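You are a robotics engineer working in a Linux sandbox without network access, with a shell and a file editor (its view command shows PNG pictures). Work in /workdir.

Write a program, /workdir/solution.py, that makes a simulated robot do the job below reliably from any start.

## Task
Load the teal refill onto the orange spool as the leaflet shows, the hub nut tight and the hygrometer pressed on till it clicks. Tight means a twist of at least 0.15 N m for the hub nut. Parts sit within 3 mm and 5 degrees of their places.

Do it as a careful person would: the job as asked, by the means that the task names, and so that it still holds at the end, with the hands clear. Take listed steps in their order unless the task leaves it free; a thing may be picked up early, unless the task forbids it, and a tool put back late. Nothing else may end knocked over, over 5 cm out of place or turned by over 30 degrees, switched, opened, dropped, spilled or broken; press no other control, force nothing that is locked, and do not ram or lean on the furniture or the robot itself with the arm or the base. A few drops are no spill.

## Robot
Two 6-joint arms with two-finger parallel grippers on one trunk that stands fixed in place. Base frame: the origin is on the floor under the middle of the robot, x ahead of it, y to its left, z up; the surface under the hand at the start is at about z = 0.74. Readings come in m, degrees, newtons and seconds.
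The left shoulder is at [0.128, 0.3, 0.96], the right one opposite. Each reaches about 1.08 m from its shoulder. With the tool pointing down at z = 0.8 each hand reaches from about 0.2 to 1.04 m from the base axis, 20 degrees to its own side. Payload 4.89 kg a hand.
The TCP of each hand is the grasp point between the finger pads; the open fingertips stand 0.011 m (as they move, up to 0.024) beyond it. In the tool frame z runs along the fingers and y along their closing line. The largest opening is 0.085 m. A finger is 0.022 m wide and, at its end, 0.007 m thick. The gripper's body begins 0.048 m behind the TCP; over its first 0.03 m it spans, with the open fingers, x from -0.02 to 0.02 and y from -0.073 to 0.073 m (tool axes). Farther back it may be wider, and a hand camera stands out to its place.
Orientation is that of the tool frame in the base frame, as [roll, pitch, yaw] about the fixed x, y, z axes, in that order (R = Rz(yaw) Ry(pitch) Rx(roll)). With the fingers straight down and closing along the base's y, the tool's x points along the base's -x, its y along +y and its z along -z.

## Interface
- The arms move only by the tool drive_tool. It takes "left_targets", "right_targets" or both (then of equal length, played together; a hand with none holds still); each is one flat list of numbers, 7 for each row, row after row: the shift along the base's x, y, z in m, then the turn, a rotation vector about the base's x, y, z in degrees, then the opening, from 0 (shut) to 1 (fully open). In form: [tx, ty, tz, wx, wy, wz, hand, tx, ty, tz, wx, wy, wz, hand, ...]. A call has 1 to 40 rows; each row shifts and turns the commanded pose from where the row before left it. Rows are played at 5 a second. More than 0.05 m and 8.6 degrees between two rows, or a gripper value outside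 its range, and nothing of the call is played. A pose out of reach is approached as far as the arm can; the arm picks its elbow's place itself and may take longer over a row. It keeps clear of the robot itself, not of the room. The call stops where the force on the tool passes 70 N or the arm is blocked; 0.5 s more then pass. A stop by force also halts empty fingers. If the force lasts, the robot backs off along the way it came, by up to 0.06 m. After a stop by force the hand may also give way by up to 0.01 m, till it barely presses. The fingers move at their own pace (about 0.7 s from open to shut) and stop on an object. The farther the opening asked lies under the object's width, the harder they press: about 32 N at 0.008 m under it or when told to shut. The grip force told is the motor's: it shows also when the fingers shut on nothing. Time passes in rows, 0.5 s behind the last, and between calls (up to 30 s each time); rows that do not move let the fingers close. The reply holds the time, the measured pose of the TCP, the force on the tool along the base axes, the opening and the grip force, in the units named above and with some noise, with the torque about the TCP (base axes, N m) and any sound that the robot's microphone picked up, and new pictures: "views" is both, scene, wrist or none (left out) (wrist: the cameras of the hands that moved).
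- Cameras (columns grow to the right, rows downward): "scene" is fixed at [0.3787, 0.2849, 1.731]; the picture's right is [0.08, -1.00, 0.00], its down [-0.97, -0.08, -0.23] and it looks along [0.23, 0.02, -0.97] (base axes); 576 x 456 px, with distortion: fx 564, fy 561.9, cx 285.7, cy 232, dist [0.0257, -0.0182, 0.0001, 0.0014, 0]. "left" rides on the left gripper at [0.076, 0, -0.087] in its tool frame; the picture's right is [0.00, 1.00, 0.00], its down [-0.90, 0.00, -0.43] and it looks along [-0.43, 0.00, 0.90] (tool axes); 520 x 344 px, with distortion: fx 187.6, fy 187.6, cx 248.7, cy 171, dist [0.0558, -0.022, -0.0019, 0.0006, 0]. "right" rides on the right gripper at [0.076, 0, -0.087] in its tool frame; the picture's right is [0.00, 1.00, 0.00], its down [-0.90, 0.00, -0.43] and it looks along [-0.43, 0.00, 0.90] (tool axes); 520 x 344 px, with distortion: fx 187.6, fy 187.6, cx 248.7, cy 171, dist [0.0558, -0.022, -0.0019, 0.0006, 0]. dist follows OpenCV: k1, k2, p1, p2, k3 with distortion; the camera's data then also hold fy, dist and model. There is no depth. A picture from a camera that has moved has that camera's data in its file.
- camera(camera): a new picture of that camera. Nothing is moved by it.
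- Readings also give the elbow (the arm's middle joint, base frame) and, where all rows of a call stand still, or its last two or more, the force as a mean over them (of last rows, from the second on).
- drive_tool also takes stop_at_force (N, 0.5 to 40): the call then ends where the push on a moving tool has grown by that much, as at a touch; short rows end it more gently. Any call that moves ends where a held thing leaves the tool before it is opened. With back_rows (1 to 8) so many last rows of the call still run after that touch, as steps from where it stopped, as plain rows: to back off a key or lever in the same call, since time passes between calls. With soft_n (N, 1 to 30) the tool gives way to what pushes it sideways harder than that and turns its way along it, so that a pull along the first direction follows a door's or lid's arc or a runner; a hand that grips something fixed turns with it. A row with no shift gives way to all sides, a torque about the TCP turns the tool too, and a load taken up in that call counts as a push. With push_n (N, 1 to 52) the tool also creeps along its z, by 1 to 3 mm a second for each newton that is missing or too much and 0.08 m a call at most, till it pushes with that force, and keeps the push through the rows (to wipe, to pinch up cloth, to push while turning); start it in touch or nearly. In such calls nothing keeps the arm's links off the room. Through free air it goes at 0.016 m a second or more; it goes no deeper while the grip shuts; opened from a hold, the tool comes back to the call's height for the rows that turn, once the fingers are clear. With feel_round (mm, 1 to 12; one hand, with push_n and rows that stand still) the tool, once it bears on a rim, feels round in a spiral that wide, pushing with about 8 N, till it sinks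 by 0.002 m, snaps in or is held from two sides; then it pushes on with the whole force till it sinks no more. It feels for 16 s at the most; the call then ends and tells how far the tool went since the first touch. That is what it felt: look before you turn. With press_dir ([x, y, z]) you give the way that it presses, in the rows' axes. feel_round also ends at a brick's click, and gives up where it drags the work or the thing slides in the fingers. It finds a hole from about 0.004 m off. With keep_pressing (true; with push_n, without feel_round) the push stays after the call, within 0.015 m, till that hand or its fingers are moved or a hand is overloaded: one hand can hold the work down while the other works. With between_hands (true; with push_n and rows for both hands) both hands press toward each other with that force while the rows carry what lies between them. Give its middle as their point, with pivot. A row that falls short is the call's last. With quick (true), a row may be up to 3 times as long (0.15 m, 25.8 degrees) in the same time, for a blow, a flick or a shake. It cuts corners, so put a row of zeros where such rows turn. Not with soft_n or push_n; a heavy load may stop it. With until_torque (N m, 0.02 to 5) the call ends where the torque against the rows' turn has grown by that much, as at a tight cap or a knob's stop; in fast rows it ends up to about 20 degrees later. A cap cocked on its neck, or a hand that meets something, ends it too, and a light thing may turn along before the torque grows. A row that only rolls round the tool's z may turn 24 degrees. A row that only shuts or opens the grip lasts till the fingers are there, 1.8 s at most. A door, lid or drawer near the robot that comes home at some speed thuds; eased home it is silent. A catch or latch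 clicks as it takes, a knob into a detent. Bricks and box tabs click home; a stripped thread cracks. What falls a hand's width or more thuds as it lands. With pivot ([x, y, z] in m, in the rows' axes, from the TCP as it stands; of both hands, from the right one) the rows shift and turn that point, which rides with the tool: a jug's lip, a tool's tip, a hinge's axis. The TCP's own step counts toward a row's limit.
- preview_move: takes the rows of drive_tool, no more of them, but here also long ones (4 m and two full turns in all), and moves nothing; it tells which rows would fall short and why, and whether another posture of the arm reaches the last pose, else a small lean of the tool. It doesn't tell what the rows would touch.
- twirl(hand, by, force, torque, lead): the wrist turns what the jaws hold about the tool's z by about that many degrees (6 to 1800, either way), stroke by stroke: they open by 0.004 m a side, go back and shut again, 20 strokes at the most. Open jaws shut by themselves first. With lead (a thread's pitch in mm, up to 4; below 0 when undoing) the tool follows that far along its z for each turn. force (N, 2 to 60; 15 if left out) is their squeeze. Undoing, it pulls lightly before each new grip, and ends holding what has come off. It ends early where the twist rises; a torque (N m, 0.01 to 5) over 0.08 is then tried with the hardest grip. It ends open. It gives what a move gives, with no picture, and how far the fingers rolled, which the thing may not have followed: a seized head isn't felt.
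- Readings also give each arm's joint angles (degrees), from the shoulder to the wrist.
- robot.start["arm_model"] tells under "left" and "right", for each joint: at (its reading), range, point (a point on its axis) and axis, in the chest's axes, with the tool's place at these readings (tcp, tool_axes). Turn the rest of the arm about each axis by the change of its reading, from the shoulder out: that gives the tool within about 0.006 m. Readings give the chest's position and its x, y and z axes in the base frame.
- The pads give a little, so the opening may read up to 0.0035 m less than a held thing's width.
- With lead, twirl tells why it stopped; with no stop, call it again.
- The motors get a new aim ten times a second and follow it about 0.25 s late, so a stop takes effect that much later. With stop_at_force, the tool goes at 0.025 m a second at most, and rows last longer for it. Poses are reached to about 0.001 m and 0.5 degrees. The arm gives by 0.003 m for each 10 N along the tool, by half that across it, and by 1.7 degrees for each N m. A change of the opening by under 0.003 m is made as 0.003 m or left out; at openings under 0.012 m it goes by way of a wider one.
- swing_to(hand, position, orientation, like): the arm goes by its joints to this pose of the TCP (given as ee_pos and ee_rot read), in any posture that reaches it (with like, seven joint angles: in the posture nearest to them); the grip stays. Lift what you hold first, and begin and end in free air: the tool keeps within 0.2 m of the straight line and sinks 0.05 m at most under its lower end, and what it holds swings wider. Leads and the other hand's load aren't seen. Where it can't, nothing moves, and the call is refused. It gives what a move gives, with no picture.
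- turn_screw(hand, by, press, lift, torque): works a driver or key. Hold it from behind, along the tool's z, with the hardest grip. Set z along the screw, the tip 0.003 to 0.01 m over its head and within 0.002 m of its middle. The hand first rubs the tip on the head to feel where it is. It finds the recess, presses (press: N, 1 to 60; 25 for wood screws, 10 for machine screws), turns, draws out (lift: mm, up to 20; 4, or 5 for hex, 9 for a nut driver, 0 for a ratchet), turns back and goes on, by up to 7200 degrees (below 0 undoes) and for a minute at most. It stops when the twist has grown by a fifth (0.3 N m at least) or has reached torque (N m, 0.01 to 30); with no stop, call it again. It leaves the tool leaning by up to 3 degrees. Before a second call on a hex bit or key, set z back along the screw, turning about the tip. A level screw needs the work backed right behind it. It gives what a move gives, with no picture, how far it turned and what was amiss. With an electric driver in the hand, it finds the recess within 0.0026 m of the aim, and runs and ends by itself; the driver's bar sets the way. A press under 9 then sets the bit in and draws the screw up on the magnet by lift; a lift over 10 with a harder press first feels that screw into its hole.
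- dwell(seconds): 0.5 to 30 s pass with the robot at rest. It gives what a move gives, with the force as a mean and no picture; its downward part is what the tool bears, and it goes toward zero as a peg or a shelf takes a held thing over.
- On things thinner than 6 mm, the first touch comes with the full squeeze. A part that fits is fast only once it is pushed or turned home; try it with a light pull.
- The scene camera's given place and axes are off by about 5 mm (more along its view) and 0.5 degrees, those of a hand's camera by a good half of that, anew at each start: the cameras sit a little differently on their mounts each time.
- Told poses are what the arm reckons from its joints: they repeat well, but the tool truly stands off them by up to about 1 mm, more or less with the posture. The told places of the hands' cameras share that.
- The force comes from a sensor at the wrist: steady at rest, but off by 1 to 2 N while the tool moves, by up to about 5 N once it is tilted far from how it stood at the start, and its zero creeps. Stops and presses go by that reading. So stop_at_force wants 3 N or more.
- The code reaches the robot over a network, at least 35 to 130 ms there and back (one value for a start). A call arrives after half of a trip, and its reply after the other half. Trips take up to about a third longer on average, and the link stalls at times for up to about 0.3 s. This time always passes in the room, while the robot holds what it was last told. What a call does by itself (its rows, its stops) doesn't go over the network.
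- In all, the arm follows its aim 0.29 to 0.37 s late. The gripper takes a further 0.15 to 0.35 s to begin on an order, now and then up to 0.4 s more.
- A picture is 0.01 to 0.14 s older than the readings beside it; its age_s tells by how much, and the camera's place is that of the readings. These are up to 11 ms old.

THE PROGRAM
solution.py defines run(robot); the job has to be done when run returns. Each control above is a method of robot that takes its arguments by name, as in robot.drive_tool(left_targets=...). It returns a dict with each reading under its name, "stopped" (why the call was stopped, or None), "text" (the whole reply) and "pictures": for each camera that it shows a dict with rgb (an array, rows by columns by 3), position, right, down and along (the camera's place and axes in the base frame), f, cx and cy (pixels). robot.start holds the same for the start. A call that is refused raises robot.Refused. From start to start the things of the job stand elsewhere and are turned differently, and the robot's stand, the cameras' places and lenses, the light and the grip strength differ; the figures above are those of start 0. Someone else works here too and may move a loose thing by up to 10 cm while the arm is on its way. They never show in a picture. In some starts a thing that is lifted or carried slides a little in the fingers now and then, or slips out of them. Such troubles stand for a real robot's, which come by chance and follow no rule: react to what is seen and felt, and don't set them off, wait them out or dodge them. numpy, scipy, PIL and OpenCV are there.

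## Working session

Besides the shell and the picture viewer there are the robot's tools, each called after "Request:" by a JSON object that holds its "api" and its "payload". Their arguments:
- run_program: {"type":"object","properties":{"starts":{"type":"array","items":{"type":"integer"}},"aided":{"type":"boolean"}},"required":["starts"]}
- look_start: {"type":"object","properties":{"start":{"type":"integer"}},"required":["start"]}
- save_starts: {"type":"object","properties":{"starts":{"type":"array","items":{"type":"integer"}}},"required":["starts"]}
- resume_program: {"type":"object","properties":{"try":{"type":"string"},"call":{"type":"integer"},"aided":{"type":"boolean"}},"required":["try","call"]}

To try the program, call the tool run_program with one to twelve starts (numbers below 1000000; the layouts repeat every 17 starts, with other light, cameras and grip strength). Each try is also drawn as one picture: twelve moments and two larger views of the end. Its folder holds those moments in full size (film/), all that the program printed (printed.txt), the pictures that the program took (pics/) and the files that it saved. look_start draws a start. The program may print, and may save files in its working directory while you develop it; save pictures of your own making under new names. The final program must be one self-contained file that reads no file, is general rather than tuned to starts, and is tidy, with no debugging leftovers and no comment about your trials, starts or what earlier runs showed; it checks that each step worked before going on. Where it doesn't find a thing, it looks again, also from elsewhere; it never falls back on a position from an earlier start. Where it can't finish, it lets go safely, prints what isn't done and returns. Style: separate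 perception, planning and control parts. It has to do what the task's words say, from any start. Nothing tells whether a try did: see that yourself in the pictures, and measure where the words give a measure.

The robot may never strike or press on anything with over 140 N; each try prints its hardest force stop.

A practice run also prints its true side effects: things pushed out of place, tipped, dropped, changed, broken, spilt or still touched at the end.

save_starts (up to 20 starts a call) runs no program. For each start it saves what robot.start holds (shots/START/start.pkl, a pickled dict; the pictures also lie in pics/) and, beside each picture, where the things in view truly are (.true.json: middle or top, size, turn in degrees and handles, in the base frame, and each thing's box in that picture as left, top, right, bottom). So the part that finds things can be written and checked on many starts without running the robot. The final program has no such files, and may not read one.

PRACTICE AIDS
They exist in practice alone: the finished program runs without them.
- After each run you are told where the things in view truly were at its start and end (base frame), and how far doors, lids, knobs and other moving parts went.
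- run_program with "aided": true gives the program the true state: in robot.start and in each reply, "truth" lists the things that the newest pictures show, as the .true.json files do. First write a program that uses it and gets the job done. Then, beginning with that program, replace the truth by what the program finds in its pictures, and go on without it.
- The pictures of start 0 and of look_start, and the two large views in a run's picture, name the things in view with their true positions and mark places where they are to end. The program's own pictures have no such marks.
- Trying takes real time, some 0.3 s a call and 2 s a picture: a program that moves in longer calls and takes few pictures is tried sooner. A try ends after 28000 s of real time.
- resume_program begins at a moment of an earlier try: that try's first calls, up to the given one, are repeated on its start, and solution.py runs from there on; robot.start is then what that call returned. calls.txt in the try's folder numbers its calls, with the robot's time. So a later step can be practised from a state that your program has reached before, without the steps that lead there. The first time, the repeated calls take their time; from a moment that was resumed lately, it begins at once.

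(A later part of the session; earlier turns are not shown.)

```bash
cd /workdir && cat src/c_fit.py
```

```text
# =============================================================================
# Perception: fitting part models to the edges in a picture
# =============================================================================

def _in_hole(points):
    radius = np.hypot(points[:, 0], points[:, 1])
    angle = np.radians(wrap(np.degrees(np.arctan2(points[:, 1], points[:, 0])), 360 / HOLE_COUNT))
    return radius ** 2 + HOLE_CIRCLE ** 2 - 2 * radius * HOLE_CIRCLE * np.cos(angle) < HOLE_RADIUS ** 2


def _hit_tube(tube, origin, rays):
    """Distance at which each ray meets a tube (inf where it misses), and the material there."""
    with np.errstate(divide="ignore", invalid="ignore"):
        planes = (np.array([[tube.low], [tube.high]]) - origin[2]) / rays[:, 2]
        a = rays[:, 0] ** 2 + rays[:, 1] ** 2
        b = (rays[:, :2] @ origin[:2]) / a
        base = b * b - (origin[:2] @ origin[:2]) / a
        outer, inner = np.sqrt(base + tube.outer ** 2 / a), np.sqrt(base + tube.inner ** 2 / a)
        enter, leave = np.maximum(planes.min(0), -b - outer), np.minimum(planes.max(0), -b + outer)
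        enter = np.where(np.abs(enter + b) < inner, inner - b, enter)
        hit = (enter < leave) & (enter > 0)
    first = origin + rays * np.where(hit, enter, 0.0)[:, None]
    if tube.holes:
        hit &= ~(_in_hole(first) & _in_hole(origin + rays * np.where(hit, leave, 0.0)[:, None]))
    material = np.full(len(rays), tube.material)
    if tube.top != AIR:
        x0, x1, y0, y1 = DISPLAY_BOX if tube.top == DISPLAY else (-1, 1, -1, 1)
        on_top = first[:, 2] > tube.high - 1e-6
        material[on_top & (x0 < first[:, 0]) & (first[:, 0] < x1) & (y0 < first[:, 1]) & (first[:, 1] < y1)] = tube.top
        if tube.top == DISPLAY:  # seen at a grazing angle, its glass shows whatever lies beyond
            material[on_top & (rays[:, 2] > -0.35)] = MIRROR
    if tube.foot != AIR:
        material[np.linalg.norm(first - Z * tube.low, axis=1) < 0.007] = tube.foot
    return np.where(hit, enter, np.inf), material


def cast_rays(origin, rays, bodies):
    """First hits of unit rays among (part, pose) bodies: distance, material and body number."""
    distance = np.full(len(rays), np.inf)
    material, owner = np.full(len(rays), AIR), np.full(len(rays), -1)
    for number, (part, pose) in enumerate(bodies):
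        local_origin, local_rays = (origin - pose.p) @ pose.R, rays @ pose.R
        for tube in part.tubes:
            found, stuff = _hit_tube(tube, local_origin, local_rays)
            nearer = found < distance
            distance[nearer], material[nearer], owner[nearer] = found[nearer], stuff[nearer], number
    return distance, material, owner


def _outline(part, eye, spacing):
    """Points and tangents, in the part's frame, of all lines that may show as an edge."""
    pieces = []

    def circle(centre, radius, height):
        angles = np.linspace(0, 360, max(10, int(2 * np.pi * radius / spacing)), endpoint=False)
        pieces.append((centre + radius * heading(angles) + Z * height, heading(angles + 90)))

    def line(a, b):
        count = max(2, int(np.linalg.norm(b - a) / spacing))
        share = (np.arange(count)[:, None] + 0.5) / count
        pieces.append((a + share * (b - a), np.tile(unit(b - a), (count, 1))))

    for tube in part.tubes:
        for height in (tube.low, tube.high):
            circle(np.zeros(3), tube.outer, height)
            if tube.inner > 0:
                circle(np.zeros(3), tube.inner, height)
            for centre in HOLE_CIRCLE * heading(np.arange(HOLE_COUNT) * 360 / HOLE_COUNT) if tube.holes else ():
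                circle(centre, HOLE_RADIUS, height)
        away = np.hypot(eye[0], eye[1])
        if away > tube.outer and tube.high - tube.low > 2 * spacing:
            for side in (1, -1):
                angle = np.arctan2(eye[1], eye[0]) + side * np.arccos(tube.outer / away)
                foot = tube.outer * heading(np.degrees(angle))
                line(foot + Z * tube.low, foot + Z * tube.high)
        if tube.top == DISPLAY:
            x0, x1, y0, y1 = DISPLAY_BOX
            corners = np.array([(x0, y0), (x1, y0), (x1, y1), (x0, y1), (x0, y0)])
            for a, b in zip(corners, corners[1:]):
                line(np.append(a, tube.high), np.append(b, tube.high))
    return np.concatenate([p for p, _ in pieces]), np.concatenate([t for _, t in pieces])


@dataclass
class Edges:
    """Model edge points that a view should show, with the material on their two sides."""
    points: np.ndarray
    normals: np.ndarray
    inside: np.ndarray
    outside: np.ndarray


def visible_edges(view, part, pose, others):
    eye = view.camera.p
    size = view.pixel_size(part.centre(pose))
    points, tangents = _outline(part, (eye - pose.p) @ pose.R, size * (2.0 if part.radius < 0.04 else 3.0))
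    points, tangents = pose.apply(points), tangents @ pose.R.T
    sight = points - eye
    distance = np.linalg.norm(sight, axis=1)
    across = unit(np.cross(sight, tangents)) * (distance / view.focal[0])[:, None]
    rays = np.concatenate([unit(sight + k * across) for k in (-1.8, -0.12, 0.12, 1.8)])
    depth, material, owner = (a.reshape(4, -1) for a in cast_rays(eye, rays, [(part, pose), *others]))
    look = np.select([material == SLOTS, material == RECESS], [WHITE, BLACK], material)
    on_part = (owner == 0) & (np.abs(depth - distance) < 0.008)
    flip = ~on_part[1]
    keep = ((look[1] != look[2]) & (look[0] == look[1]) & (look[2] == look[3]) & (look != MIRROR).all(0)
            & (on_part[1] | on_part[2]) & (depth[1:3].min(0) > distance - 0.008))
    pixels = view.project(points)
    along = unit(view.project(points + 1e-4 * tangents) - pixels)
    normals = np.stack([along[:, 1], -along[:, 0]], 1)
    outward = view.project(points + np.where(flip[:, None], -across, across)) - pixels
    normals *= np.sign((normals * outward).sum(1))[:, None]
    keep &= np.isfinite(normals).all(1)
    keep &= view.shows(pixels[:, None] + np.array([[-1.5], [1.5]]) * normals[:, None]).all(1)
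    inside, outside = np.where(flip, material[2], material[1]), np.where(flip, material[1], material[2])
    return Edges(points[keep], normals[keep], inside[keep], outside[keep])


def measure_edges(view, edges, reach):
    """Offset in pixels from each model edge to the best real edge within reach, and its strength."""
    steps = np.arange(-reach - 2.5, reach + 2.6, 0.5)
    pixels = view.project(edges.points)[:, None] + steps[:, None] * edges.normals[:, None]
    rgb, shown = view.colour_at(pixels), view.shows(pixels)
    smooth = ndimage.uniform_filter1d(rgb, 3, axis=1)
    near_in, near_out, far_in, far_out = smooth[:, 3:-7], smooth[:, 7:-3], smooth[:, 1:-9], smooth[:, 9:-1]
    change = np.log(np.maximum(near_out, 0) + 15) - np.log(np.maximum(near_in, 0) + 15)
    shade, warming = change.mean(-1), change[..., 0] - change[..., 2]
    contrast = np.sqrt(shade ** 2 + 3 * ((change - shade[..., None]) ** 2).sum(-1))
    suits = np.zeros_like(contrast)
    for inside, outside in set(zip(edges.inside, edges.outside)):
        rows = (edges.inside == inside) & (edges.outside == outside)
        beyond = (1 - (0.45 if inside in (WHITE, LID, SLOTS, BLACK) else 0.85) * likeness(inside, far_out[rows])
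                  if outside == AIR else plausibility(outside, far_out[rows]))
        if inside == BLACK:
            beyond = beyond * ((shade[rows] > 0) | (warming[rows] > 0.15))
        suits[rows] = plausibility(inside, far_in[rows]) * beyond
    offsets = steps[5:-5]
    suits *= shown[:, 3:-7] & shown[:, 7:-3]
    best = np.argmax(contrast / (contrast + 0.6) * suits / (1 + 0.7 * (offsets / reach) ** 2), 1)
    rows = np.arange(len(best))
    window = rgb[rows[:, None], best[:, None] + np.arange(1, 10)]
    step = window[:, -1] - window[:, 0]
    share = ((window - window[:, :1]) * step[:, None]).sum(-1) / ((step ** 2).sum(-1, keepdims=True) + 1e-6)
    exact = 2.0 - 0.5 * (np.clip(share, 0, 1).sum(1) - 0.5)
    strength = ramp(contrast[rows, best], 0.06, 0.25) * ramp(suits[rows, best], 0.15, 0.55)
    return offsets[best] + exact, strength


def edge_slopes(view, edges):
    """Pixels that each edge moves along its normal per metre of shift along x, y and z."""
    pixels = view.project(edges.points)
    moves = [((view.project(edges.points + 1e-5 * axis) - pixels) * edges.normals).sum(1) for axis in (X, Y, Z)]
    return np.nan_to_num(np.stack(moves, 1) / 1e-5)


@dataclass
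class Fit:
    pose: Pose
    quality: float
    count: int


@dataclass
class Belief:
    """Expected pose, with the spread of shifts and turns along the given axes. A part's own spin is only damped."""
    pose: Pose
    shift: tuple
    turn: tuple
    axes: np.ndarray = field(default_factory=lambda: np.eye(3))

    def equations(self, part, pose):
        error = np.concatenate([(part.centre(self.pose) - part.centre(pose)) @ self.axes,
                                swing(pose.axis, self.pose.axis) @ self.axes])
        spread = np.array([*self.shift, *self.turn], float)
        return np.kron(np.eye(2), self.axes.T) / spread[:, None], error / spread


def resting(pose):
    return Belief(pose, (0.05, 0.05, 0.0002), (0.01, 0.01, 3.0))


def loose(pose):
    return Belief(pose, (0.05, 0.05, 0.008), (12.0, 12.0, 6.0))


EDGE_NOISE = 0.9
MOUNT_SPREAD = np.array([0.004, 0.004, 0.004, 0.4, 0.4, 0.4])


def fit_part(views, part, belief, others=(), reaches=(6, 4, 3, 2, 1.5), start=None, mount_error=None):
    """Fit a part's pose to its edges. A mount_error array, if given, is refined in place with it."""
    pose = belief.pose if start is None else start
    unknowns = 6 if mount_error is None else 12
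    quality, count = 0.0, 0
    for reach in reaches:
        centre = part.centre(pose)
        slopes, offsets, strengths, shares = [], [], [], []
        for view in views:
            edges = visible_edges(view, part, pose, others)
            if len(edges.points) == 0:
                continue
            offset, strength = measure_edges(view, edges, reach)
            slope = edge_slopes(view, edges)
            columns = [slope, np.radians(np.cross(edges.points - centre, slope))]
            if mount_error is not None:
                columns += [-slope @ view.camera.R,
                            -np.radians(np.cross(edges.points - view.camera.p, slope)) @ view.camera.R]
            slopes.append(np.hstack(columns))
            offsets.append(offset)
            strengths.append(strength)
            white_foot = (edges.inside == WHITE) & ((edges.points - pose.p) @ pose.axis < 0.012)
            shares.append(np.where((edges.inside == SLOTS) | white_foot, 0.25, 1.0))
        count = sum(map(len, offsets))
        if count < 12:
            return Fit(pose, 0.0, count)
        slope, offset, strength, share = map(np.concatenate, (slopes, offsets, strengths, shares))
        prior, wanted = np.zeros((unknowns, unknowns)), np.zeros(unknowns)
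        prior[:6, :6], wanted[:6] = belief.equations(part, pose)
        if mount_error is not None:
            prior[6:, 6:], wanted[6:] = np.diag(1 / MOUNT_SPREAD), -mount_error / MOUNT_SPREAD
        change = np.zeros(unknowns)
        for scale in np.geomspace(reach, max(0.45, reach / 3), 5):
            weight = share * strength / (1 + ((offset - slope @ change) / scale) ** 2) ** 2 / max(EDGE_NOISE, scale) ** 2
            change = np.linalg.solve((slope.T * weight) @ slope + prior.T @ prior,
                                     (slope.T * weight) @ offset + prior.T @ wanted)
        pose = pose.turned(change[3:6], centre).shifted(change[:3])
        if mount_error is not None:
            mount_error += change[6:]
            for view in views:
                view.correct(mount_error)
        quality = float(np.average(strength * np.exp(-((offset - slope @ change) / 0.9) ** 2), weights=share))
    return Fit(pose, quality, count)
```

```bash
cd /workdir && cat src/d_find.py
```

```text
# =============================================================================
# Perception: finding the board and the parts
# =============================================================================

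class Map:
    """A level grid over the work place, onto which views are drawn."""

    def __init__(self, x_range, y_range, step):
        self.step = step
        self.x, self.y = np.meshgrid(np.arange(*x_range, step), np.arange(*y_range, step), indexing="ij")

    def pixels(self, view, height):
        return view.project(np.stack([self.x, self.y, np.full_like(self.x, height)], -1))

    def draw(self, views, material, height):
        """How much the views show a material at this height, and where they show anything."""
        found, seen = np.zeros(self.x.shape), np.zeros(self.x.shape)
        for view in views:
            pixels = self.pixels(view, height)
            shown = view.shows(pixels)
            found += view.material_at(material, pixels) * shown
            seen += shown
        return found / np.maximum(seen, 1), np.minimum(seen, 1)

    def offsets(self, reach):
        count = int(np.ceil(reach / self.step))
        return np.mgrid[-count:count + 1, -count:count + 1] * self.step

    @staticmethod
    def mean(values, shown, stencil, unseen):
        """Mean of the shown values under a stencil; it tends to unseen where little is shown."""
        stencil = (stencil / stencil.sum()).astype(np.float32)
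        total, weight = (cv2.filter2D(a.astype(np.float32), -1, stencil, borderType=cv2.BORDER_CONSTANT)
                         for a in (values * shown, shown))
        return (total + 0.15 * unseen * (1 - weight)) / (weight + 0.15 * (1 - weight))

    def place(self, index, height):
        return np.array([self.x.flat[index], self.y.flat[index], height])

    def peaks(self, score, floor, count):
        top = score >= cv2.dilate(score.astype(np.float32), np.ones((7, 7), np.uint8)) - 1e-6
        indices = np.flatnonzero(top & (score > floor))
        return indices[np.argsort(-score.flat[indices])][:count]


def find_board(views):
    """Pose of the middle of the spool board's top, and how clearly it showed (0 to 1)."""
    grid = Map((0.15, 1.15), (-0.05, 0.90), 0.003)
    height = TABLE_Z + BOARD_THICKNESS
    wood, seen = np.zeros(grid.x.shape), np.zeros(grid.x.shape)
    for view in views:
        pixels = grid.pixels(view, height)
        rgb = view.colour_at(pixels)
        uncovered = 1 - np.maximum(likeness(ORANGE, rgb), likeness(TEAL, rgb))
        shown = view.shows(pixels) * uncovered * (0.3 if view.tool is None else 1)
        wood += likeness(WOOD, rgb) * shown
        seen += shown
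    wood, seen = wood / np.maximum(seen, 1e-6), np.minimum(seen / 0.3, 1)
    dx, dy = grid.offsets(0.26)
    best, clearest = None, 0.0
    for yaw in np.arange(-12.0, 12.1, 1.0):
        cos, sin, _ = heading(yaw)
        beyond = np.maximum(np.abs(dx * cos + dy * sin) - BOARD_SIZE[0] / 2,
                            np.abs(dy * cos - dx * sin) - BOARD_SIZE[1] / 2)
        score = (grid.mean(wood, seen, (beyond < 0) * np.where(beyond > -0.015, 1.0, 0.15), 0.0)
                 - grid.mean(wood, seen, (0 < beyond) & (beyond < 0.015), 0.5))
        if score.max() > clearest:
            best, clearest = upright(grid.place(score.argmax(), height), yaw), float(score.max())
    return best, clearest


RECOGNISED = 0.30
GLIMPSED = 0.20    # enough for a closer look
CONVINCING = 0.45  # needed where a part may lie any way up, as more things then resemble it
END_ON = 18.0      # seen from within this angle of its axis, the pod hides its slots


def recognised(fit, quality=RECOGNISED):
    return fit is not None and fit.quality > quality


def best_of(fits):
    return max(fits, key=lambda fit: fit.quality, default=None)


def spot(views, part, grid, level, allowed, count, any_way_up=False):
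    """Likely poses of a part that rests at this level, the likeliest first."""
    dx, dy = grid.offsets(max(part.radius, part.height / 2) + 0.016)

    def contrast(drawn, inside):
        gap = ndimage.distance_transform_edt(~inside) * grid.step
        around = grid.mean(*drawn, (0.004 < gap) & (gap < 0.013), 0.3)
        return np.maximum(grid.mean(*drawn, inside, 0.0) - 0.6 * around, 0.0)

    radius = np.hypot(dx, dy)
    signs = ((part.tubes[0].material, 0.015, 0.0, 0.016),) if any_way_up else part.signs
    scores = [contrast(grid.draw(views, material, level + height), (inner <= radius) & (radius <= outer))
              for material, height, inner, outer in signs]
    score = np.prod(scores, 0) ** (1 / len(scores)) * allowed
    poses = [upright(grid.place(index, level)) for index in grid.peaks(score, 0.15, count)]
    if part is POD and not any_way_up:
        slots, white = (grid.draw(views, material, level + 0.02) for material in (SLOTS, WHITE))
        white = white[0] * (1 - slots[0]), white[1]
        bearings, scores = np.arange(0, 360, 15), []
        for cos, sin, _ in heading(bearings):
            along, within = dx * cos + dy * sin + POD.height / 2, np.abs(dy * cos - dx * sin) < 0.012
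            band, cap = (within & (tube.low < along) & (along < tube.high) for tube in POD.tubes[2:])
            scores.append(np.sqrt(contrast(slots, band) * contrast(white, cap)) * allowed)
        poses += [POD.lying(grid.place(index, level + POD.radius), bearings[np.argmax(scores, 0).flat[index]])
                  for index in grid.peaks(np.max(scores, 0), 0.15, count)]
    return poses


def agreement(views, part, pose, others):
    """How well the colours inside a part's outline suit it (0 to 1), by its worst material or its bore too."""
    centre, size = part.centre(pose), np.hypot(part.radius, part.height / 2)
    bore = min(tube.inner for tube in part.tubes)
    samples = []
    for view in views:
        sheet = np.mgrid[-1:1:31j, -1:1:31j].reshape(2, -1).T * size
        points = centre + sheet @ turn(swing(Z, centre - view.camera.p))[:, :2].T
        _, material, owner = cast_rays(view.camera.p, unit(points - view.camera.p), [(part, pose), *others])
        pixels = view.project(points)[None]
        shown = view.shows(pixels)[0]
        seen, through = shown & (owner == 0), shown & (owner < 0) & (np.linalg.norm(sheet, axis=1) < 0.85 * bore)
        if through.any():
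            samples.append((AIR, 1 - view.material_at(part.tubes[0].material, pixels[:, through])[0]))
        samples += [(stuff, view.material_at(stuff, pixels[:, seen & (material == stuff)], plausibility)[0])
                    for stuff in set(material[seen]) - {MIRROR}]
    by_material = [np.concatenate([v for s, v in samples if s == stuff]) for stuff in {s for s, _ in samples}]
    means = [values.mean() for values in by_material if len(values) >= 15]
    return float(np.sqrt(np.mean(means) * min(means))) if means else 0.0


def turned_to_pattern(views, part, pose):
    """The pose turned about its axis so that holes, straps or display lie where the views show them."""
    if not part.pattern:
        return pose
    material, radius, height, repeats = part.pattern
    angles = np.arange(360.0)
    ring = pose.apply(radius * np.array([0.92, 1.0, 1.08])[:, None, None] * heading(angles) + Z * height)
    gaps, seen = np.zeros(360 // repeats), np.full(360 // repeats, 1e-6)
    for view in views:
        pixels = view.project(ring)
        shown = view.shows(pixels)
        gaps += ((1 - view.material_at(material, pixels)) * shown).reshape(-1, len(gaps)).sum(0)
        seen += shown.reshape(-1, len(gaps)).sum(0)
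    profile = np.maximum(gaps / seen - np.median(gaps / seen), 0.0) ** 2
    phase = np.angle(profile @ np.exp(1j * np.radians(repeats * angles[:len(gaps)])), deg=True) / repeats
    return pose.turned(pose.axis * phase)


def scored_fit(views, part, belief, others, keep_turn=False):
    """A fit whose quality also counts the colours within the outline."""
    def turned(pose):
        return pose if keep_turn else turned_to_pattern(views, part, pose)

    rough = fit_part(views, part, belief, others, (6, 4), turned(belief.pose))
    fit = fit_part(views, part, belief, others, (3, 2, 1.5), turned(rough.pose))
    evidence = min(1.0, fit.count / 40)
    quality = evidence * fit.quality * agreement(views, part, fit.pose, others) ** 0.7
    return Fit(turned(fit.pose) if part is REFILL else fit.pose, quality, fit.count)


def settled(scene, part, pose, level=None):
    """The pose made level and set at a height; if none is given, on what is likeliest to bear it there."""
    x, y, _ = centre = part.centre(pose)
    level = scene.levels(part, centre)[0] if level is None else level
    standing = upright([x, y, level], pose.yaw)
    if part not in SMALL_PARTS or pose.tilt < 45:
        return standing
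    if pose.tilt > 135:
        return part.flipped(standing)
    return part.lying(np.array([x, y, level + part.radius]), np.degrees(np.arctan2(pose.axis[1], pose.axis[0])))


def tumbled(views, part, pose, others):
    """The likeliest of all the ways in which a fallen part may lie at the place of a level pose."""
    poses = []
    for tilt, count in ((0, 1), (30, 8), (60, 12), (90, 16), (120, 12), (150, 8), (180, 1)):
        for way in heading(np.arange(count) * 360 / count):
            start = upright(part.centre(pose) - Z * part.height / 2).turned(tilt * way, part.centre(pose))
            start = start.shifted(Z * (part.lowest(pose) - part.lowest(start)))
            poses.append(fit_part(views, part, loose(start), others, (8, 5, 3)))
    return [fit.pose for fit in sorted(poses, key=lambda fit: -fit.quality * min(1.0, fit.count / 40))[:6]]


def examine(views, part, guess, scene, thorough=True):
    """The best fit near a guess: resting level if that suits the pictures, else aslant."""
    def best_fit(beliefs):
        fits = [scored_fit(views, part, belief, scene.bodies(part)) for belief in beliefs]
        return best_of([replace(fit, quality=fit.quality * scene.credibility(part, fit.pose)) for fit in fits])

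    def level_fit(pose):
        return best_fit(resting(settled(scene, part, pose, level)) for level in scene.levels(part, part.centre(pose)))

    best, fallen = level_fit(guess), part in scene.fallen
    if not thorough or (part is POD and not fallen and guess.tilt < 45 and recognised(best)):
        return best
    starts = [best.pose if best.quality > RECOGNISED else guess, guess]
    if best.quality < 0.6 and fallen:
        starts += tumbled(views, part, best.pose, scene.bodies(part))
    elif best.quality < 0.6:
        centre = part.centre(guess)
        slant = np.degrees(np.arcsin(min(0.45, 0.012 / part.radius)))
        starts += [guess.turned(slant * way, centre) for way in heading(np.arange(0, 360, 60))]
    aslant = best_fit(map(loose, starts))
    if fallen:  # top and foot may look alike: hold to the guess unless the pictures deny it
        both = aslant, best_fit([loose(part.flipped(aslant.pose))])
        kept, other = sorted(both, key=lambda fit: angle_between(fit.pose.axis, guess.axis))
        aslant = other if part is not NUT and other.quality > kept.quality + 0.1 else kept
        best = best_of([best, level_fit(aslant.pose)])
    sunk = TABLE_Z - part.lowest(aslant.pose) > 0.005
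    differs = (angle_between(aslant.pose.axis, best.pose.axis) > 2.5
               or abs(part.centre(aslant.pose)[2] - part.centre(best.pose)[2]) > 0.004)
    return aslant if differs and not sunk and aslant.quality > best.quality + 0.05 else best


def find_part(views, part, scene, near=None):
    """The best fit of a part on or around the board, or within 0.16 m of near; None if there is none."""
    middle, reach = (scene.board.p, 0.42) if near is None else (near, 0.24)
    grid = Map(middle[0] + np.array([-reach, reach]), middle[1] + np.array([-reach, reach]), 0.003)
    points = np.stack([grid.x, grid.y, np.full_like(grid.x, TABLE_Z)], -1)
    allowed = ((scene.behind_board(points) < 0.06) & (scene.beyond_board(points) < 0.17) & (grid.y < scene.wall + 0.02)
               & (np.hypot(grid.x - middle[0], grid.y - middle[1]) < reach - (0.0 if near is None else 0.08)))
    if part is LOWER and UPPER in scene.poses:
        allowed &= np.linalg.norm(points - scene.poses[UPPER].p, axis=-1) > UPPER.radius
    guesses = spot(views, part, grid, scene.board.p[2], allowed, 3)
    ranked = sorted(guesses, key=lambda guess: -examine(views, part, guess, scene, thorough=False).quality)[:2]
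    if scene.is_next(part):
        on_spool = np.linalg.norm(points - scene.poses[LOWER].p, axis=-1) < UPPER.radius
        ranked += [scene.seat(part), *spot(views, part, grid, scene.poses[LOWER].p[2] + NUT.seat, on_spool, 1)]
    if part in scene.fallen:
        ranked += spot(views, part, grid, scene.board.p[2], allowed, 3, any_way_up=True)
    fits = [examine(views, part, guess, scene) for guess in ranked]
    trace_fits(part, fits)  #DEV
    return best_of(fits)


def still_there(view, part, pose, others):
    """Whether a view agrees with a pose, or shows too little of the part to deny it."""
    fit = fit_part([view], part, Belief(pose, (0.001,) * 3, (0.5, 0.5, 1.0)), others, (2, 1.5))
    colours = max(agreement([view], part, fit.pose, others), 0.3)
    return fit.count < 30 or fit.quality * colours ** 0.7 > 0.5 * RECOGNISED


def calibrate(views, pose, scene):
    """The camera's mounting error and the lower half's fit, from views of it all around."""
    error, others = np.zeros(6), scene.bodies(LOWER)
    for view in views:
        view.correct(error)
    fit = fit_part(views, LOWER, loose(pose), others, (9, 7, 5, 4, 3, 2, 1.5), mount_error=error)
    if fit.pose.tilt < 2.0:
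        fit = fit_part(views, LOWER, resting(settled(scene, LOWER, fit.pose)), others, (3, 2, 1.5, 1.5),
                       start=fit.pose, mount_error=error)
    return error, fit


def slot_match(view, feet, axes):
    """How well the pod's pattern of slots suits a view (0 to 1), for many poses at once."""
    angles, heights = (a.ravel() for a in np.meshgrid(np.arange(-60, 61, 7.5), np.arange(0.002, POD.height, 0.002)))
    side = unit(np.cross(axes, view.camera.p - feet))
    frames = np.stack([np.cross(side, axes), side, axes], 1)
    pixels = view.project(feet[:, None] + (SLOT_RADIUS * heading(angles) + np.outer(heights, Z)) @ frames)
    rgb, shown = view.colour_at(pixels), view.shows(pixels)
    warmth = np.log((rgb[..., 0] + 8) / (rgb[..., 2] + 8))
    warmth = (warmth - (warmth * shown).sum(1, keepdims=True) / (shown.sum(1, keepdims=True) + 1e-6)) * shown
    rows = ramp(-np.abs(heights[:, None] - SLOT_ROWS).min(1), -0.0069, -0.0039)
    basis = np.c_[rows[:, None] * (heading(SLOT_COUNT * angles) + Z), np.ones_like(rows)]
    normal = np.tensordot(shown, basis[:, :, None] * basis[:, None], 1) + 1e-3 * np.eye(4)
    moments = warmth @ basis
    weights = np.linalg.solve(normal, moments[..., None])[..., 0]
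    explained = (weights * moments).sum(1) / ((warmth ** 2).sum(1) + 1.0)
    return explained * (weights[:, 2] > 0) * ramp(shown.mean(1), 0.3, 0.6)


def slid_pod(view, pose, pads):
    """The pod's best pose by its slots, among slides (in mm) and swings between the pads."""
    closing = view.tool.R[:, 1]
    ways = 0.001 * np.array([pose.axis, np.cross(closing, pose.axis)])

    def feet_and_axes(changes):
        swings = Rotation.from_rotvec(np.outer(changes[:, 2], closing), degrees=True)
        return pads + swings.apply(pose.p - pads + changes[:, :2] @ ways), swings.apply(pose.axis)

    changes = np.mgrid[-15:16:3, -9:10:3, -33:34:3].reshape(3, -1).T
    scores = slot_match(view, *feet_and_axes(changes))
    for step, kept in ((1.2, 6), (0.6, 3), (0.3, 1)):
        nearby = step * np.mgrid[-2:3, -2:3, -2:3].reshape(3, -1).T
        changes = (changes[np.argsort(-scores)[:kept], None] + nearby).reshape(-1, 3)
        scores = slot_match(view, *feet_and_axes(changes))
    best = changes[scores.argmax()]
    return Fit(pose.shifted(best[:2] @ ways).turned(best[2] * closing, pads), float(scores.max()), len(changes))


def fit_held(view, part, grip, others):
    """The fit of a held part: as expected if that suits the picture, else slid and swung in the fingers."""
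    def fit(pose, shift, tilt):
        return scored_fit([view], part, Belief(pose, shift, tilt, axes), others, keep_turn=True)

    axes = view.tool.R
    pads = view.tool.apply(Z * (fingertip_reach(part.grip_width) - 0.005))
    firm = fit(view.tool @ grip, (0.002, 0.0004, 0.0002), (0.3, 0.3, 0.3))
    if part is POD and angle_between(firm.pose.axis, view.camera.p - part.centre(firm.pose)) > END_ON:
        firm.quality = float(slot_match(view, firm.pose.p[None], firm.pose.axis[None])[0])
        slid = slid_pod(view, firm.pose, pads)
    else:
        starts = [firm.pose]
        if firm.quality < 0.55:
            swings = [angle * axes[:, 1] for angle in (-15, 0, 15)]
            swings += [angle * axes[:, 0] for angle in (-15, 15) if part.grip_radius]
            starts += [firm.pose.turned(vector, pads).shifted(-Z * slide) for vector in swings for slide in (0, 0.007)]
        spreads = ((0.008,) * 3, (12.0, 15.0, 15.0)) if part.grip_radius else ((0.008, 0.001, 0.008), (2.0, 15.0, 2.0))
        slid = best_of(fit(start, *spreads) for start in starts)
    trace_fits(part, [firm, slid])  #DEV
    differs = (angle_between(slid.pose.axis, firm.pose.axis) > 1.5
               or np.linalg.norm(part.centre(slid.pose) - part.centre(firm.pose)) > 0.0015)
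    return slid if differs and slid.quality > 1.25 * firm.quality else firm


def fit_seated(views, part, scene):
    """The fit of a part that is thought to be on or just over its seat."""
    tilt = 3.0 if part.radius > 0.04 else 0.3
    belief = Belief(scene.poses[part], (0.003, 0.003, 0.004), (tilt, tilt, 3.0))
    return scored_fit(views, part, belief, scene.bodies(part))


def follow_spool(views, scene):
    """Bring the spool and what is mounted on it to where the views show it. Returns whether they do."""
    whole, pose = scene.spool
    fit = scored_fit(views, whole, resting(pose), scene.bodies(whole))
    if not recognised(fit) or not still_there(views[-1], whole, fit.pose, scene.bodies(whole)):
        views = views[-1:]
        fit = find_part(views, whole, scene, near=pose.p)
    trace_fits(whole, [fit])  #DEV
    if not recognised(fit):
        return False
    scene.move_spool(settled(scene, whole, fit.pose))
    for part in scene.mounted:
        pose = scene.poses[part]
        rise = fit.pose.p[2] - scene.poses[LOWER].p[2]
        belief = Belief(pose.shifted(Z * rise), (0.001, 0.001, 0.0001), (0.01, 0.01, 1.0))
        single = fit_part(views, part, belief, scene.bodies(part), (4, 2.5, 1.5))
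        if single.count >= 30 and single.quality > RECOGNISED:
            scene.poses[part] = upright([*single.pose.p[:2], pose.p[2]], single.pose.yaw)
    return True
```

```bash
cd /workdir && cat src/e_plan.py src/f_control.py
```

```text
# =============================================================================
# Planning
# =============================================================================

CARRY_HEIGHT = 0.852
LEAFLET_SLOPE = 0.46
LEAFLET_TOP = 1.02
MAX_YAW = 142.0
MAX_LEAN = 47.0
MAX_RELEASE_LEAN = 57.0
CAMERA_BULK = 0.028
APPROACH = 0.045
NEAR_SEAT = 0.012
SNUG_DEPTH = {REFILL: 0.013, POD: 0.014}  # the last stretch to the seat, where the fingers may brush the hub


class Scene:
    """What is known of the work place: the board, the last seen pose of each part, and what is mounted."""

    def __init__(self, board):
        self.board = board
        self.poses = {}
        self.mounted = []
        self.fallen = set()  # small parts that may lie any way up

    def bodies(self, without=None):
        left_out = () if without is None else (without, *without.members)
        return [(part, pose) for part, pose in self.poses.items() if part not in left_out]

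    def beyond_board(self, points):
        """How far points lie outside the board's outline; negative over the board."""
        local = (np.asarray(points) - self.board.p) @ self.board.R
        return (np.abs(local[..., :2]) - BOARD_SIZE / 2).max(-1)

    def behind_board(self, points):
        return (points - self.board.p) @ self.board.R[:, 0] - BOARD_SIZE[0] / 2

    def ground(self, points, margin=0.0):
        return np.where(self.beyond_board(points) < margin, self.board.p[2], TABLE_Z)

    def is_next(self, part):
        return bool(self.mounted) and part in PARTS[len(self.mounted):][:1]

    def off_axis(self, point):
        return np.linalg.norm((point - self.poses[LOWER].p)[:2])

    def levels(self, part, centre):
        """Heights at which a part may rest with its middle over a point, the likeliest first."""
        if self.is_next(part) and self.off_axis(centre) < NEAR_SEAT:
            return [self.seat(part).p[2]]
        levels = [float(self.ground(centre, margin)) for margin in (0.005, 0.0, 0.02)]
        if self.is_next(part) and UPPER in self.mounted and self.off_axis(centre) < UPPER.radius:
            levels = [self.seat(UPPER).p[2] + UPPER.tubes[1].high]
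        return list(dict.fromkeys(levels))

    def credibility(self, part, pose):
        """Lower where other things may pass for a part: behind and well right of the board, and inside the spool."""
        point = part.centre(pose)
        beside = (self.board.p - point) @ self.board.R[:, 1] - BOARD_SIZE[1] / 2
        doubts = [ramp(self.behind_board(point), 0.02, 0.05), ramp(beside, 0.075, 0.115)]
        if part in self.fallen and self.mounted and not self.is_seated(part, pose):
            whole, place = self.spool
            doubts.append(ramp(np.mean(whole.distances(place, part.core(pose)) == 0), 0.05, 0.25))
        return 1 - 0.6 * max(doubts)

    @property
    def wall(self):
        """The wall stands just left of the board's leftmost corner."""
        return self.board.p[1] + np.abs(self.board.R[1, :2]) @ BOARD_SIZE / 2

    def intrusion(self, points, radius):
        """How far balls reach out of the free room: leaflets lean behind and right of the board."""
        local = (points - self.board.p) @ self.board.R
        lean = LEAFLET_SLOPE * local[:, 2]
        behind = self.behind_board(points) + radius - 0.015 - lean
        beside = np.minimum(radius - local[:, 1] - BOARD_SIZE[1] / 2 - 0.085, local[:, 0] + radius - lean - 0.06)
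        return np.maximum(np.minimum(np.maximum(behind, beside), LEAFLET_TOP + radius - points[:, 2]), 0.0)

    @property
    def spool(self):
        """All mounted parts as one, and its pose."""
        lead = UPPER if UPPER in self.mounted else LOWER
        return assembly(tuple(self.mounted)), upright(self.poses[LOWER].p, self.poses[lead].yaw)

    def move_spool(self, pose):
        change = pose @ self.spool[1].inverse()
        self.poses.update({part: change @ self.poses[part] for part in self.mounted})

    def seat(self, part, yaw=0.0):
        """Where a part belongs on the spool."""
        x, y, _ = self.poses[POD if part is HYGROMETER else LOWER].p
        return upright([x, y, self.poses[LOWER].p[2] + part.seat], yaw)

    def seats(self, part):
        """The seat in all turns that match the leaflet: straps and holes in line with the lower half's holes."""
        step = {REFILL: 180 / HOLE_COUNT, UPPER: 360 / HOLE_COUNT}.get(part, 15.0)
        return [self.seat(part, self.poses[LOWER].yaw + angle) for angle in np.arange(0, 360, step)]

    def is_seated(self, part, pose, fastened=False):
        """Whether a pose is on the part's seat; a nut that is not fastened may be anywhere on its thread."""
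        error = part.centre(pose) - part.centre(self.poses[LOWER].shifted(Z * part.seat))
        highest = NUT.slack if part is NUT and not fastened else 0.0025
        return (np.hypot(error[0], error[1]) < 0.003 and -0.003 < error[2] < highest
                and np.radians(pose.tilt) * part.radius < 0.0024)

    def free_places(self, part, near, reach):
        """Places on the board within reach of near that leave room around a part, the roomiest first."""
        span = np.arange(-reach, reach, 0.005)
        points = np.array([[near[0] + x, near[1] + y, self.board.p[2]] for x in span for y in span])
        away = np.linalg.norm((points - near)[:, :2], axis=1)
        size = max(part.radius, part.height / 2)
        rooms = [np.linalg.norm((points - other.centre(pose))[:, :2], axis=1) - other.radius - size
                 for other, pose in self.bodies(part)]
        rooms += [-self.beyond_board(points) - 0.02, self.wall - points[:, 1] - 0.15, -self.behind_board(points) - 0.08]
        rooms = np.minimum(rooms, 0.06)
        score = np.where(away < reach, rooms.min(0) + 0.2 * rooms.sum(0) - 0.05 * away, -np.inf)
        places = []
        while len(places) < 4 and score.max() > -np.inf:
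            places.append(points[score.argmax()])
            score[(np.linalg.norm(points - places[-1], axis=1) < 0.05) | (rooms.min(0) < 0.015)] = -np.inf
        return places


class ArmShape:
    """Where the wrist of the left arm stands for a tool pose."""

    def __init__(self, start):
        model = start["arm_model"]["left"]
        points = np.array(model["point"]) + start["chest position"]
        tcp, across = np.array(model["tcp"]) + start["chest position"], np.array(model["axis"][1])
        tool_axis = np.array(model["tool_axes"])[:, 2]
        self.shoulder = points[0]
        self.tool_length = (tcp - points[5]) @ tool_axis
        self.tool_offset = (points[0] - points[5]) @ across
        self.elbow_offset = (points[4] - points[5]) @ across
        self.wrist_length = np.linalg.norm(tcp - self.tool_length * tool_axis - points[5])
        self.reach = sum(np.linalg.norm(np.cross(points[b] - points[a], across)) for a, b in ((1, 3), (3, 4)))

    def balls(self, tool):
        """Centres and radii of balls around the wrist, or None where the arm cannot take the pose."""
        wrist = tool.p - self.tool_length * tool.axis
        away = wrist - self.shoulder
        span = np.hypot(away[0], away[1])
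        if span < self.tool_offset + 0.08:
            return None
        bearing = np.degrees(np.arctan2(away[1], away[0]) + np.arcsin(self.tool_offset / span))
        across = heading(bearing + 90)
        link = unit(np.cross(tool.axis, across))
        joint = wrist - self.wrist_length * link
        forearm_end = joint + self.elbow_offset * across
        roll = np.degrees(np.arctan2(tool.R[:, 1] @ link, -tool.R[:, 0] @ link))
        if abs(roll) > 166 or np.linalg.norm(forearm_end - self.shoulder) > self.reach - 0.01:
            return None
        centres = [tool.apply(-0.18 * Z), wrist, wrist - 0.025 * tool.axis, joint, forearm_end + 0.03 * across]
        return np.array(centres), np.array([0.045, 0.05, 0.05, 0.055, 0.04])


@dataclass
class Stance:
    """A planned tool pose and opening, with its cost."""
    tool: Pose
    opening: float
    cost: float


@dataclass
class Load:
    """A held part, its pose in the tool frame, and how often its mounting was tried in this grip."""
    part: Part
    grip: Pose
    tries: int = 0


def lowest_point(tool, width, load):
    """Height of the lowest point of hand, camera and load."""
    hand = tool.apply(np.concatenate(gripper_blocks(width)))[:, 2].min()
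    camera = tool.apply(CAMERA_MOUNT.p)[2] - CAMERA_BULK
    return min(hand, camera, load.part.lowest(tool @ load.grip) if load else np.inf)


def grips(part, leans):
    """Ways to hold a part, as stances in the part's frame. The tool leans about its closing line."""
    reach = fingertip_reach(part.grip_width)
    sides = (1, -1) if part.grip_radius else (0,)
    for (rank, lowest), lean, yaw, side in itertools.product(enumerate(part.grip_heights), leans, range(0, 360, 10), sides):
        R = turn(Z * yaw) @ turn(Y * lean) @ TOOL_DOWN
        cos, sin, _ = heading(abs(lean))
        overlap = 0.004 if abs(lean) < (40 if part in (NUT, HYGROMETER) else 60) else 0.009
        height = lowest + overlap * cos + FINGER_WIDTH / 2 * sin if abs(lean) < 60 else part.height / 3
        touch = side * part.grip_radius * R[:, 1] + Z * height
        on_strap = part is REFILL and abs(wrap(yaw, 90)) < 20
        end_on = part is POD and 20 < lean < 60  # the camera would see only the cap
        cost = 0.5 * rank + 0.008 * abs(wrap(lean, 90)) + 0.05 * on_strap + 0.4 * end_on
        yield Stance(Pose(touch - (reach - overlap) * R[:, 2], R), part.grip_width, cost)


def cheapest(stances, complete):
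    """The best of stances whose cost can only grow by being completed; None if all are barred."""
    best = None
    for stance in sorted(stances, key=lambda stance: stance.cost):
        if stance.cost >= (best.cost if best else np.inf):
            break
        stance = complete(stance)
        if stance.cost < (best.cost if best else np.inf):
            best = stance
    return best


def gap_cost(gap):
    return np.inf if gap < 0.0012 else 30 * max(0.0, 0.008 - gap)


class Planner:
    def __init__(self, scene, arm):
        self.scene, self.arm = scene, arm
        self.failed = []  # tool poses in which a grasp did not work

    def room_cost(self, tool, width):
        """Cost of a tool pose for nearing the wall, the leaflets and the table; inf where it is barred."""
        balls = self.arm.balls(tool)
        if balls is None or abs(tool_angles(tool)[0]) > MAX_YAW:
            return np.inf
        hand = tool.apply(np.concatenate(gripper_blocks(width)))
        points = np.concatenate([hand, [tool.apply(CAMERA_MOUNT.p)], balls[0]])
        radii = np.concatenate([np.zeros(len(hand)), [CAMERA_BULK], balls[1]])
        to_wall = self.scene.wall - (points[:, 1] + radii).max()
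        to_ground = (points[:, 2] - radii - self.scene.ground(points, 0.003)).min()
        if to_wall < 0 or to_ground < 0.001:
            return np.inf
        intrusion = self.scene.intrusion(points, radii)
        dips = self.scene.board.p[2] + 0.002 - points[self.scene.beyond_board(points) > 0.02, 2]  # other boards
        return 20 * max(0.0, 0.012 - to_wall) + 30 * (intrusion.max() + intrusion.mean()) + 40 * dips.max(initial=0.0)

    def part_gap(self, tool, width, without):
        """Smallest distance from the hand to any part but one."""
        hand, camera = tool.apply(np.concatenate(gripper_blocks(width))), tool.apply([CAMERA_MOUNT.p])
        return min((min(part.distances(pose, hand).min(), part.distances(pose, camera)[0] - CAMERA_BULK)
                    for part, pose in self.scene.bodies(without)
                    if np.linalg.norm(pose.p - tool.p) < part.radius + 0.2), default=1.0)

    def grasp(self, part, pose, leans):
        """The best stance from which to close on a part, or None."""
        def complete(stance):
            path = [stance.tool.shifted(-back * stance.tool.axis) for back in (0.0, 0.02, APPROACH)]
            cost = stance.cost + self.room_cost(stance.tool, part.grip_width)
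            if cost == np.inf:
                return replace(stance, cost=cost)
            options = []
            for margin, penalty in ((0.024, 0.0), (0.014, 0.1), (0.007, 0.3)):
                opening = min(part.grip_width + margin, MAX_OPENING)
                gap = min(self.part_gap(tool, opening, part) for tool in path)
                room = max(self.room_cost(tool, opening) for tool in path[::2])
                options.append(Stance(stance.tool, opening, cost + penalty + room + gap_cost(gap)))
                if gap > 0.008 and room < 0.05:
                    break
            return min(options, key=lambda option: option.cost)

        stances = []
        for grip in grips(part, leans):
            tool = pose @ grip.tool
            yaw, lean = tool_angles(tool)
            if np.linalg.norm(lean) < MAX_LEAN:
                repeats = sum(np.linalg.norm(old.p - tool.p) < 0.02 and abs(old.R[:, 1] @ tool.R[:, 1]) > 0.9
                              for old in self.failed)
                cost = grip.cost + 0.004 * np.linalg.norm(lean) + 0.001 * abs(yaw) + 0.3 * repeats
                stances.append(replace(grip, tool=tool, cost=cost))
        return cheapest(stances, complete)

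    def release(self, load, places, yaw):
        """The best stance in which to let go of a held part at one of these poses, the tool's yaw near yaw."""
        def complete(stance):
            tool = stance.tool.shifted(Z * SNUG_DEPTH.get(part, 0.003))
            for margin in (0.004,) if part.grip_radius else (0.020, 0.012, 0.004):
                opening = min(part.grip_width + margin, MAX_OPENING)
                if min(self.part_gap(tool, width, part) for width in (opening, part.grip_width)) > 0.001:
                    room = max(self.room_cost(tool.shifted(Z * up), opening) for up in (0.0, 0.08))
                    return Stance(stance.tool, opening, stance.cost + room + 2 * (0.02 - margin))
            return replace(stance, cost=np.inf)

        part = load.part
        tools = [place @ load.grip.inverse() for place in places]
        return cheapest([Stance(tool, 0.0, 0.002 * abs(tool_angles(tool)[0] - yaw)) for tool in tools
                         if angle_between(tool.axis, -Z) < MAX_RELEASE_LEAN], complete)

    def plain_release(self, load, place):
        """The upright tool, with the held part just touching the board where that pose would have it."""
        part, tool = load.part, tool_pose(place.p)
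        shift = part.centre(place) - part.centre(tool @ load.grip)
        shift[2] = self.scene.board.p[2] - lowest_point(tool, part.grip_width, load)
        return Stance(tool.shifted(shift), min(part.grip_width + 0.012, MAX_OPENING), 0.0)

    def side_rest(self, load, places):
        """How to lay a held part on its side at one of these places, best so that it can then be taken by its top."""
        def cost(pose):
            laying = self.release(load, [pose], 0.0)
            taking = laying and self.grasp(part, pose, (-45, 45))
            return laying.cost + min(taking.cost if taking else np.inf, 2.0) if laying else np.inf

        part, grip = load.part, load.grip
        rolled = Pose(np.zeros(3), turn(Z * np.degrees(np.arctan2(grip.R[2, 1], grip.R[2, 0]))).T)
        return min((part.lying(place + Z * part.radius, bearing) @ rolled
                    for place in places for bearing in range(-180, 180, 20)), key=cost)

    def stand_off(self, hover, part):
        """A pose beside hover from which the camera sees the spool past the held part."""
        aside = part.radius + 0.045 if part.radius > 0.04 else 0.05
        across = unit(hover.R[:, 1] * [1, 1, 0])
        tools = [hover.shifted(side * aside * across + Z * 0.03) for side in (1, -1)]
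        return min(tools, key=lambda tool: self.room_cost(tool, part.grip_width))

    def turning_range(self, centre, width):
        """The widest range of yaws through which the upright tool can turn freely at a place."""
        yaws = np.arange(-135.0, 135.1, 15.0)
        free = [self.room_cost(tool_pose(centre, yaw), width) < 0.3
                and self.part_gap(tool_pose(centre, yaw), width, NUT) > 0.0012 for yaw in yaws]
        runs = [[yaw for yaw, _ in run] for ok, run in itertools.groupby(zip(yaws, free), lambda pair: pair[1]) if ok]
        widest = max(runs, key=len, default=[0.0])
        return widest[0], widest[-1]

    def viewpoint(self, target, yaw=0.0, distance=0.12):
        """A tool pose that shows target clear of the fingers, drawn back from wall and leaflets."""
        tool = tool_pose(target + Z * distance + 0.03 * heading(yaw), yaw)
        tool.p[2] = max(tool.p[2], CARRY_HEIGHT + fingertip_reach(0.0))
        home = self.home(tool)
        return next((t for t in [tool, *tool_path(tool, home, 0.01)] if self.room_cost(t, MAX_OPENING) < 0.01), home)

    def home(self, tool):
        """The same orientation at a place where the hand can turn freely."""
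        place = self.scene.board.apply([-0.10, -0.09, 0.0])
        return Pose(np.array([place[0], place[1], tool.p[2]]), tool.R)

    def route(self, start, goal, width, load=None):
        """Corners of a way that rises, crosses above all parts and ends over goal."""
        level = max(CARRY_HEIGHT + t.p[2] - lowest_point(t, width, load)
                    for t in [start, *tool_path(start, goal, 1.0, 15.0)])
        ends = [t.shifted(Z * max(0.0, level - t.p[2])) for t in (start, goal)]
        allowed = max(self.room_cost(t, width) for t in ends) + 0.1
        if all(self.room_cost(t, width) <= allowed for t in tool_path(*ends, 0.04, 20.0)):
            return ends
        return [ends[0], self.home(ends[0]), self.home(ends[1]), ends[1]]


# =============================================================================
# Control
# =============================================================================

ARM_GIVE = 0.00038  # metres for each newton along the tool
STILL = np.zeros(6)


class Setback(Exception):
    """A step did not go as planned; it may be tried again."""


class Hand:
    """One arm with its gripper, driven by absolute tool poses."""

    def __init__(self, robot, side):
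        self.robot, self.side = robot, side
        self.reply = robot.start
        self.opening = min(self.width, MAX_OPENING)
        self.clicks = 0

    def reading(self, name):
        return np.array(self.reply[f"{self.side}_{name}"], float)

    @property
    def pose(self):
        return Pose(self.reading("ee_pos"), Rotation.from_euler("xyz", self.reading("ee_rot"), degrees=True).as_matrix())

    @property
    def width(self):
        return float(self.reading("width"))

    def holds(self, part):
        return self.opening == 0.0 and abs(self.width - part.grip_width) < 0.0045

    def drive(self, rows, **options):
        """Play rows of shift and turn. Returns whether a stop that the options ask for ended them."""
        rows = [[*map(float, row), self.opening / MAX_OPENING] for row in rows]
        for first in range(0, len(rows), 40):
            targets = [value for row in rows[first:first + 40] for value in row]
            try:
                self.reply = self.robot.drive_tool(**{f"{self.side}_targets": targets}, **options)
            except self.robot.Refused as refusal:
                raise Setback(f"a move was refused: {refusal}") from refusal
            trace(self, options)  #DEV
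            self.clicks += bool(re.search(r"heard:.*(snap|click)", self.reply["text"]))
            stop = self.reply["stopped"]
            if stop and (not options or "left the tool" in stop):
                raise Setback(stop)
            if stop:
                return True
        return False

    def _rows(self, goals, step):
        poses = [self.pose]
        for goal in goals:
            poses += tool_path(poses[-1], goal, step)
        return [[*(b.p - a.p), *turn_vector(b.R @ a.R.T)] for a, b in zip(poses, poses[1:])]

    def move(self, *goals, step=0.04):
        """Go through free air and come to rest."""
        self.drive(self._rows(goals, step) + [STILL] * 2)
        if np.linalg.norm(self.pose.p - goals[-1].p) > 0.01:
            raise Setback("the arm fell short of a pose")

    def feel(self, goal, force, step=0.004):
        """Go slowly toward goal. Returns whether a touch ended the move."""
        return self.drive(self._rows([goal], step), stop_at_force=force)

    def press(self, force):
        """Push straight down with up to this force. Returns whether a click was heard."""
        clicks = self.clicks
        self.feel(self.pose.shifted(-Z * (force * ARM_GIVE + 0.004)), force, step=0.001)
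        return self.clicks > clicks

    def feel_round(self, force):
        """Circle with a light push down until the held part sinks into its place. Returns how far it sank."""
        height = self.pose.p[2]
        self.drive([STILL] * 4, push_n=force, feel_round=4, press_dir=[0.0, 0.0, -1.0])
        return height - self.pose.p[2]

    def screw(self, angle, about, push, torque):
        """Turn about the vertical through a point while pushing down. Returns whether the torque ended it."""
        count = max(8, int(np.ceil(abs(angle) / 7.5)))
        rows = [STILL] * 4 + [[0.0, 0.0, 0.0, 0.0, 0.0, angle / count]] * count
        stopped = self.drive(rows, push_n=push, until_torque=torque, press_dir=[0.0, 0.0, -1.0],
                             pivot=[float(value) for value in about - self.pose.p])
        if stopped and "torque" not in self.reply["stopped"]:
            raise Setback(self.reply["stopped"])
        return stopped

    def ease_off(self, free_force):
        """Take back the push that the arm's give still holds; free_force is the upward force out of touch."""
        push = self.reading("force")[2] - free_force
        if push > 2.0:
            self.drive([[0.0, 0.0, (push - 1.0) * ARM_GIVE, 0.0, 0.0, 0.0]])

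    def set_opening(self, opening):
        self.opening = float(np.clip(opening, 0.0, MAX_OPENING))
        self.drive([STILL] * 2)

    def picture(self):
        return self.robot.camera(camera=self.side)["pictures"][self.side]
```

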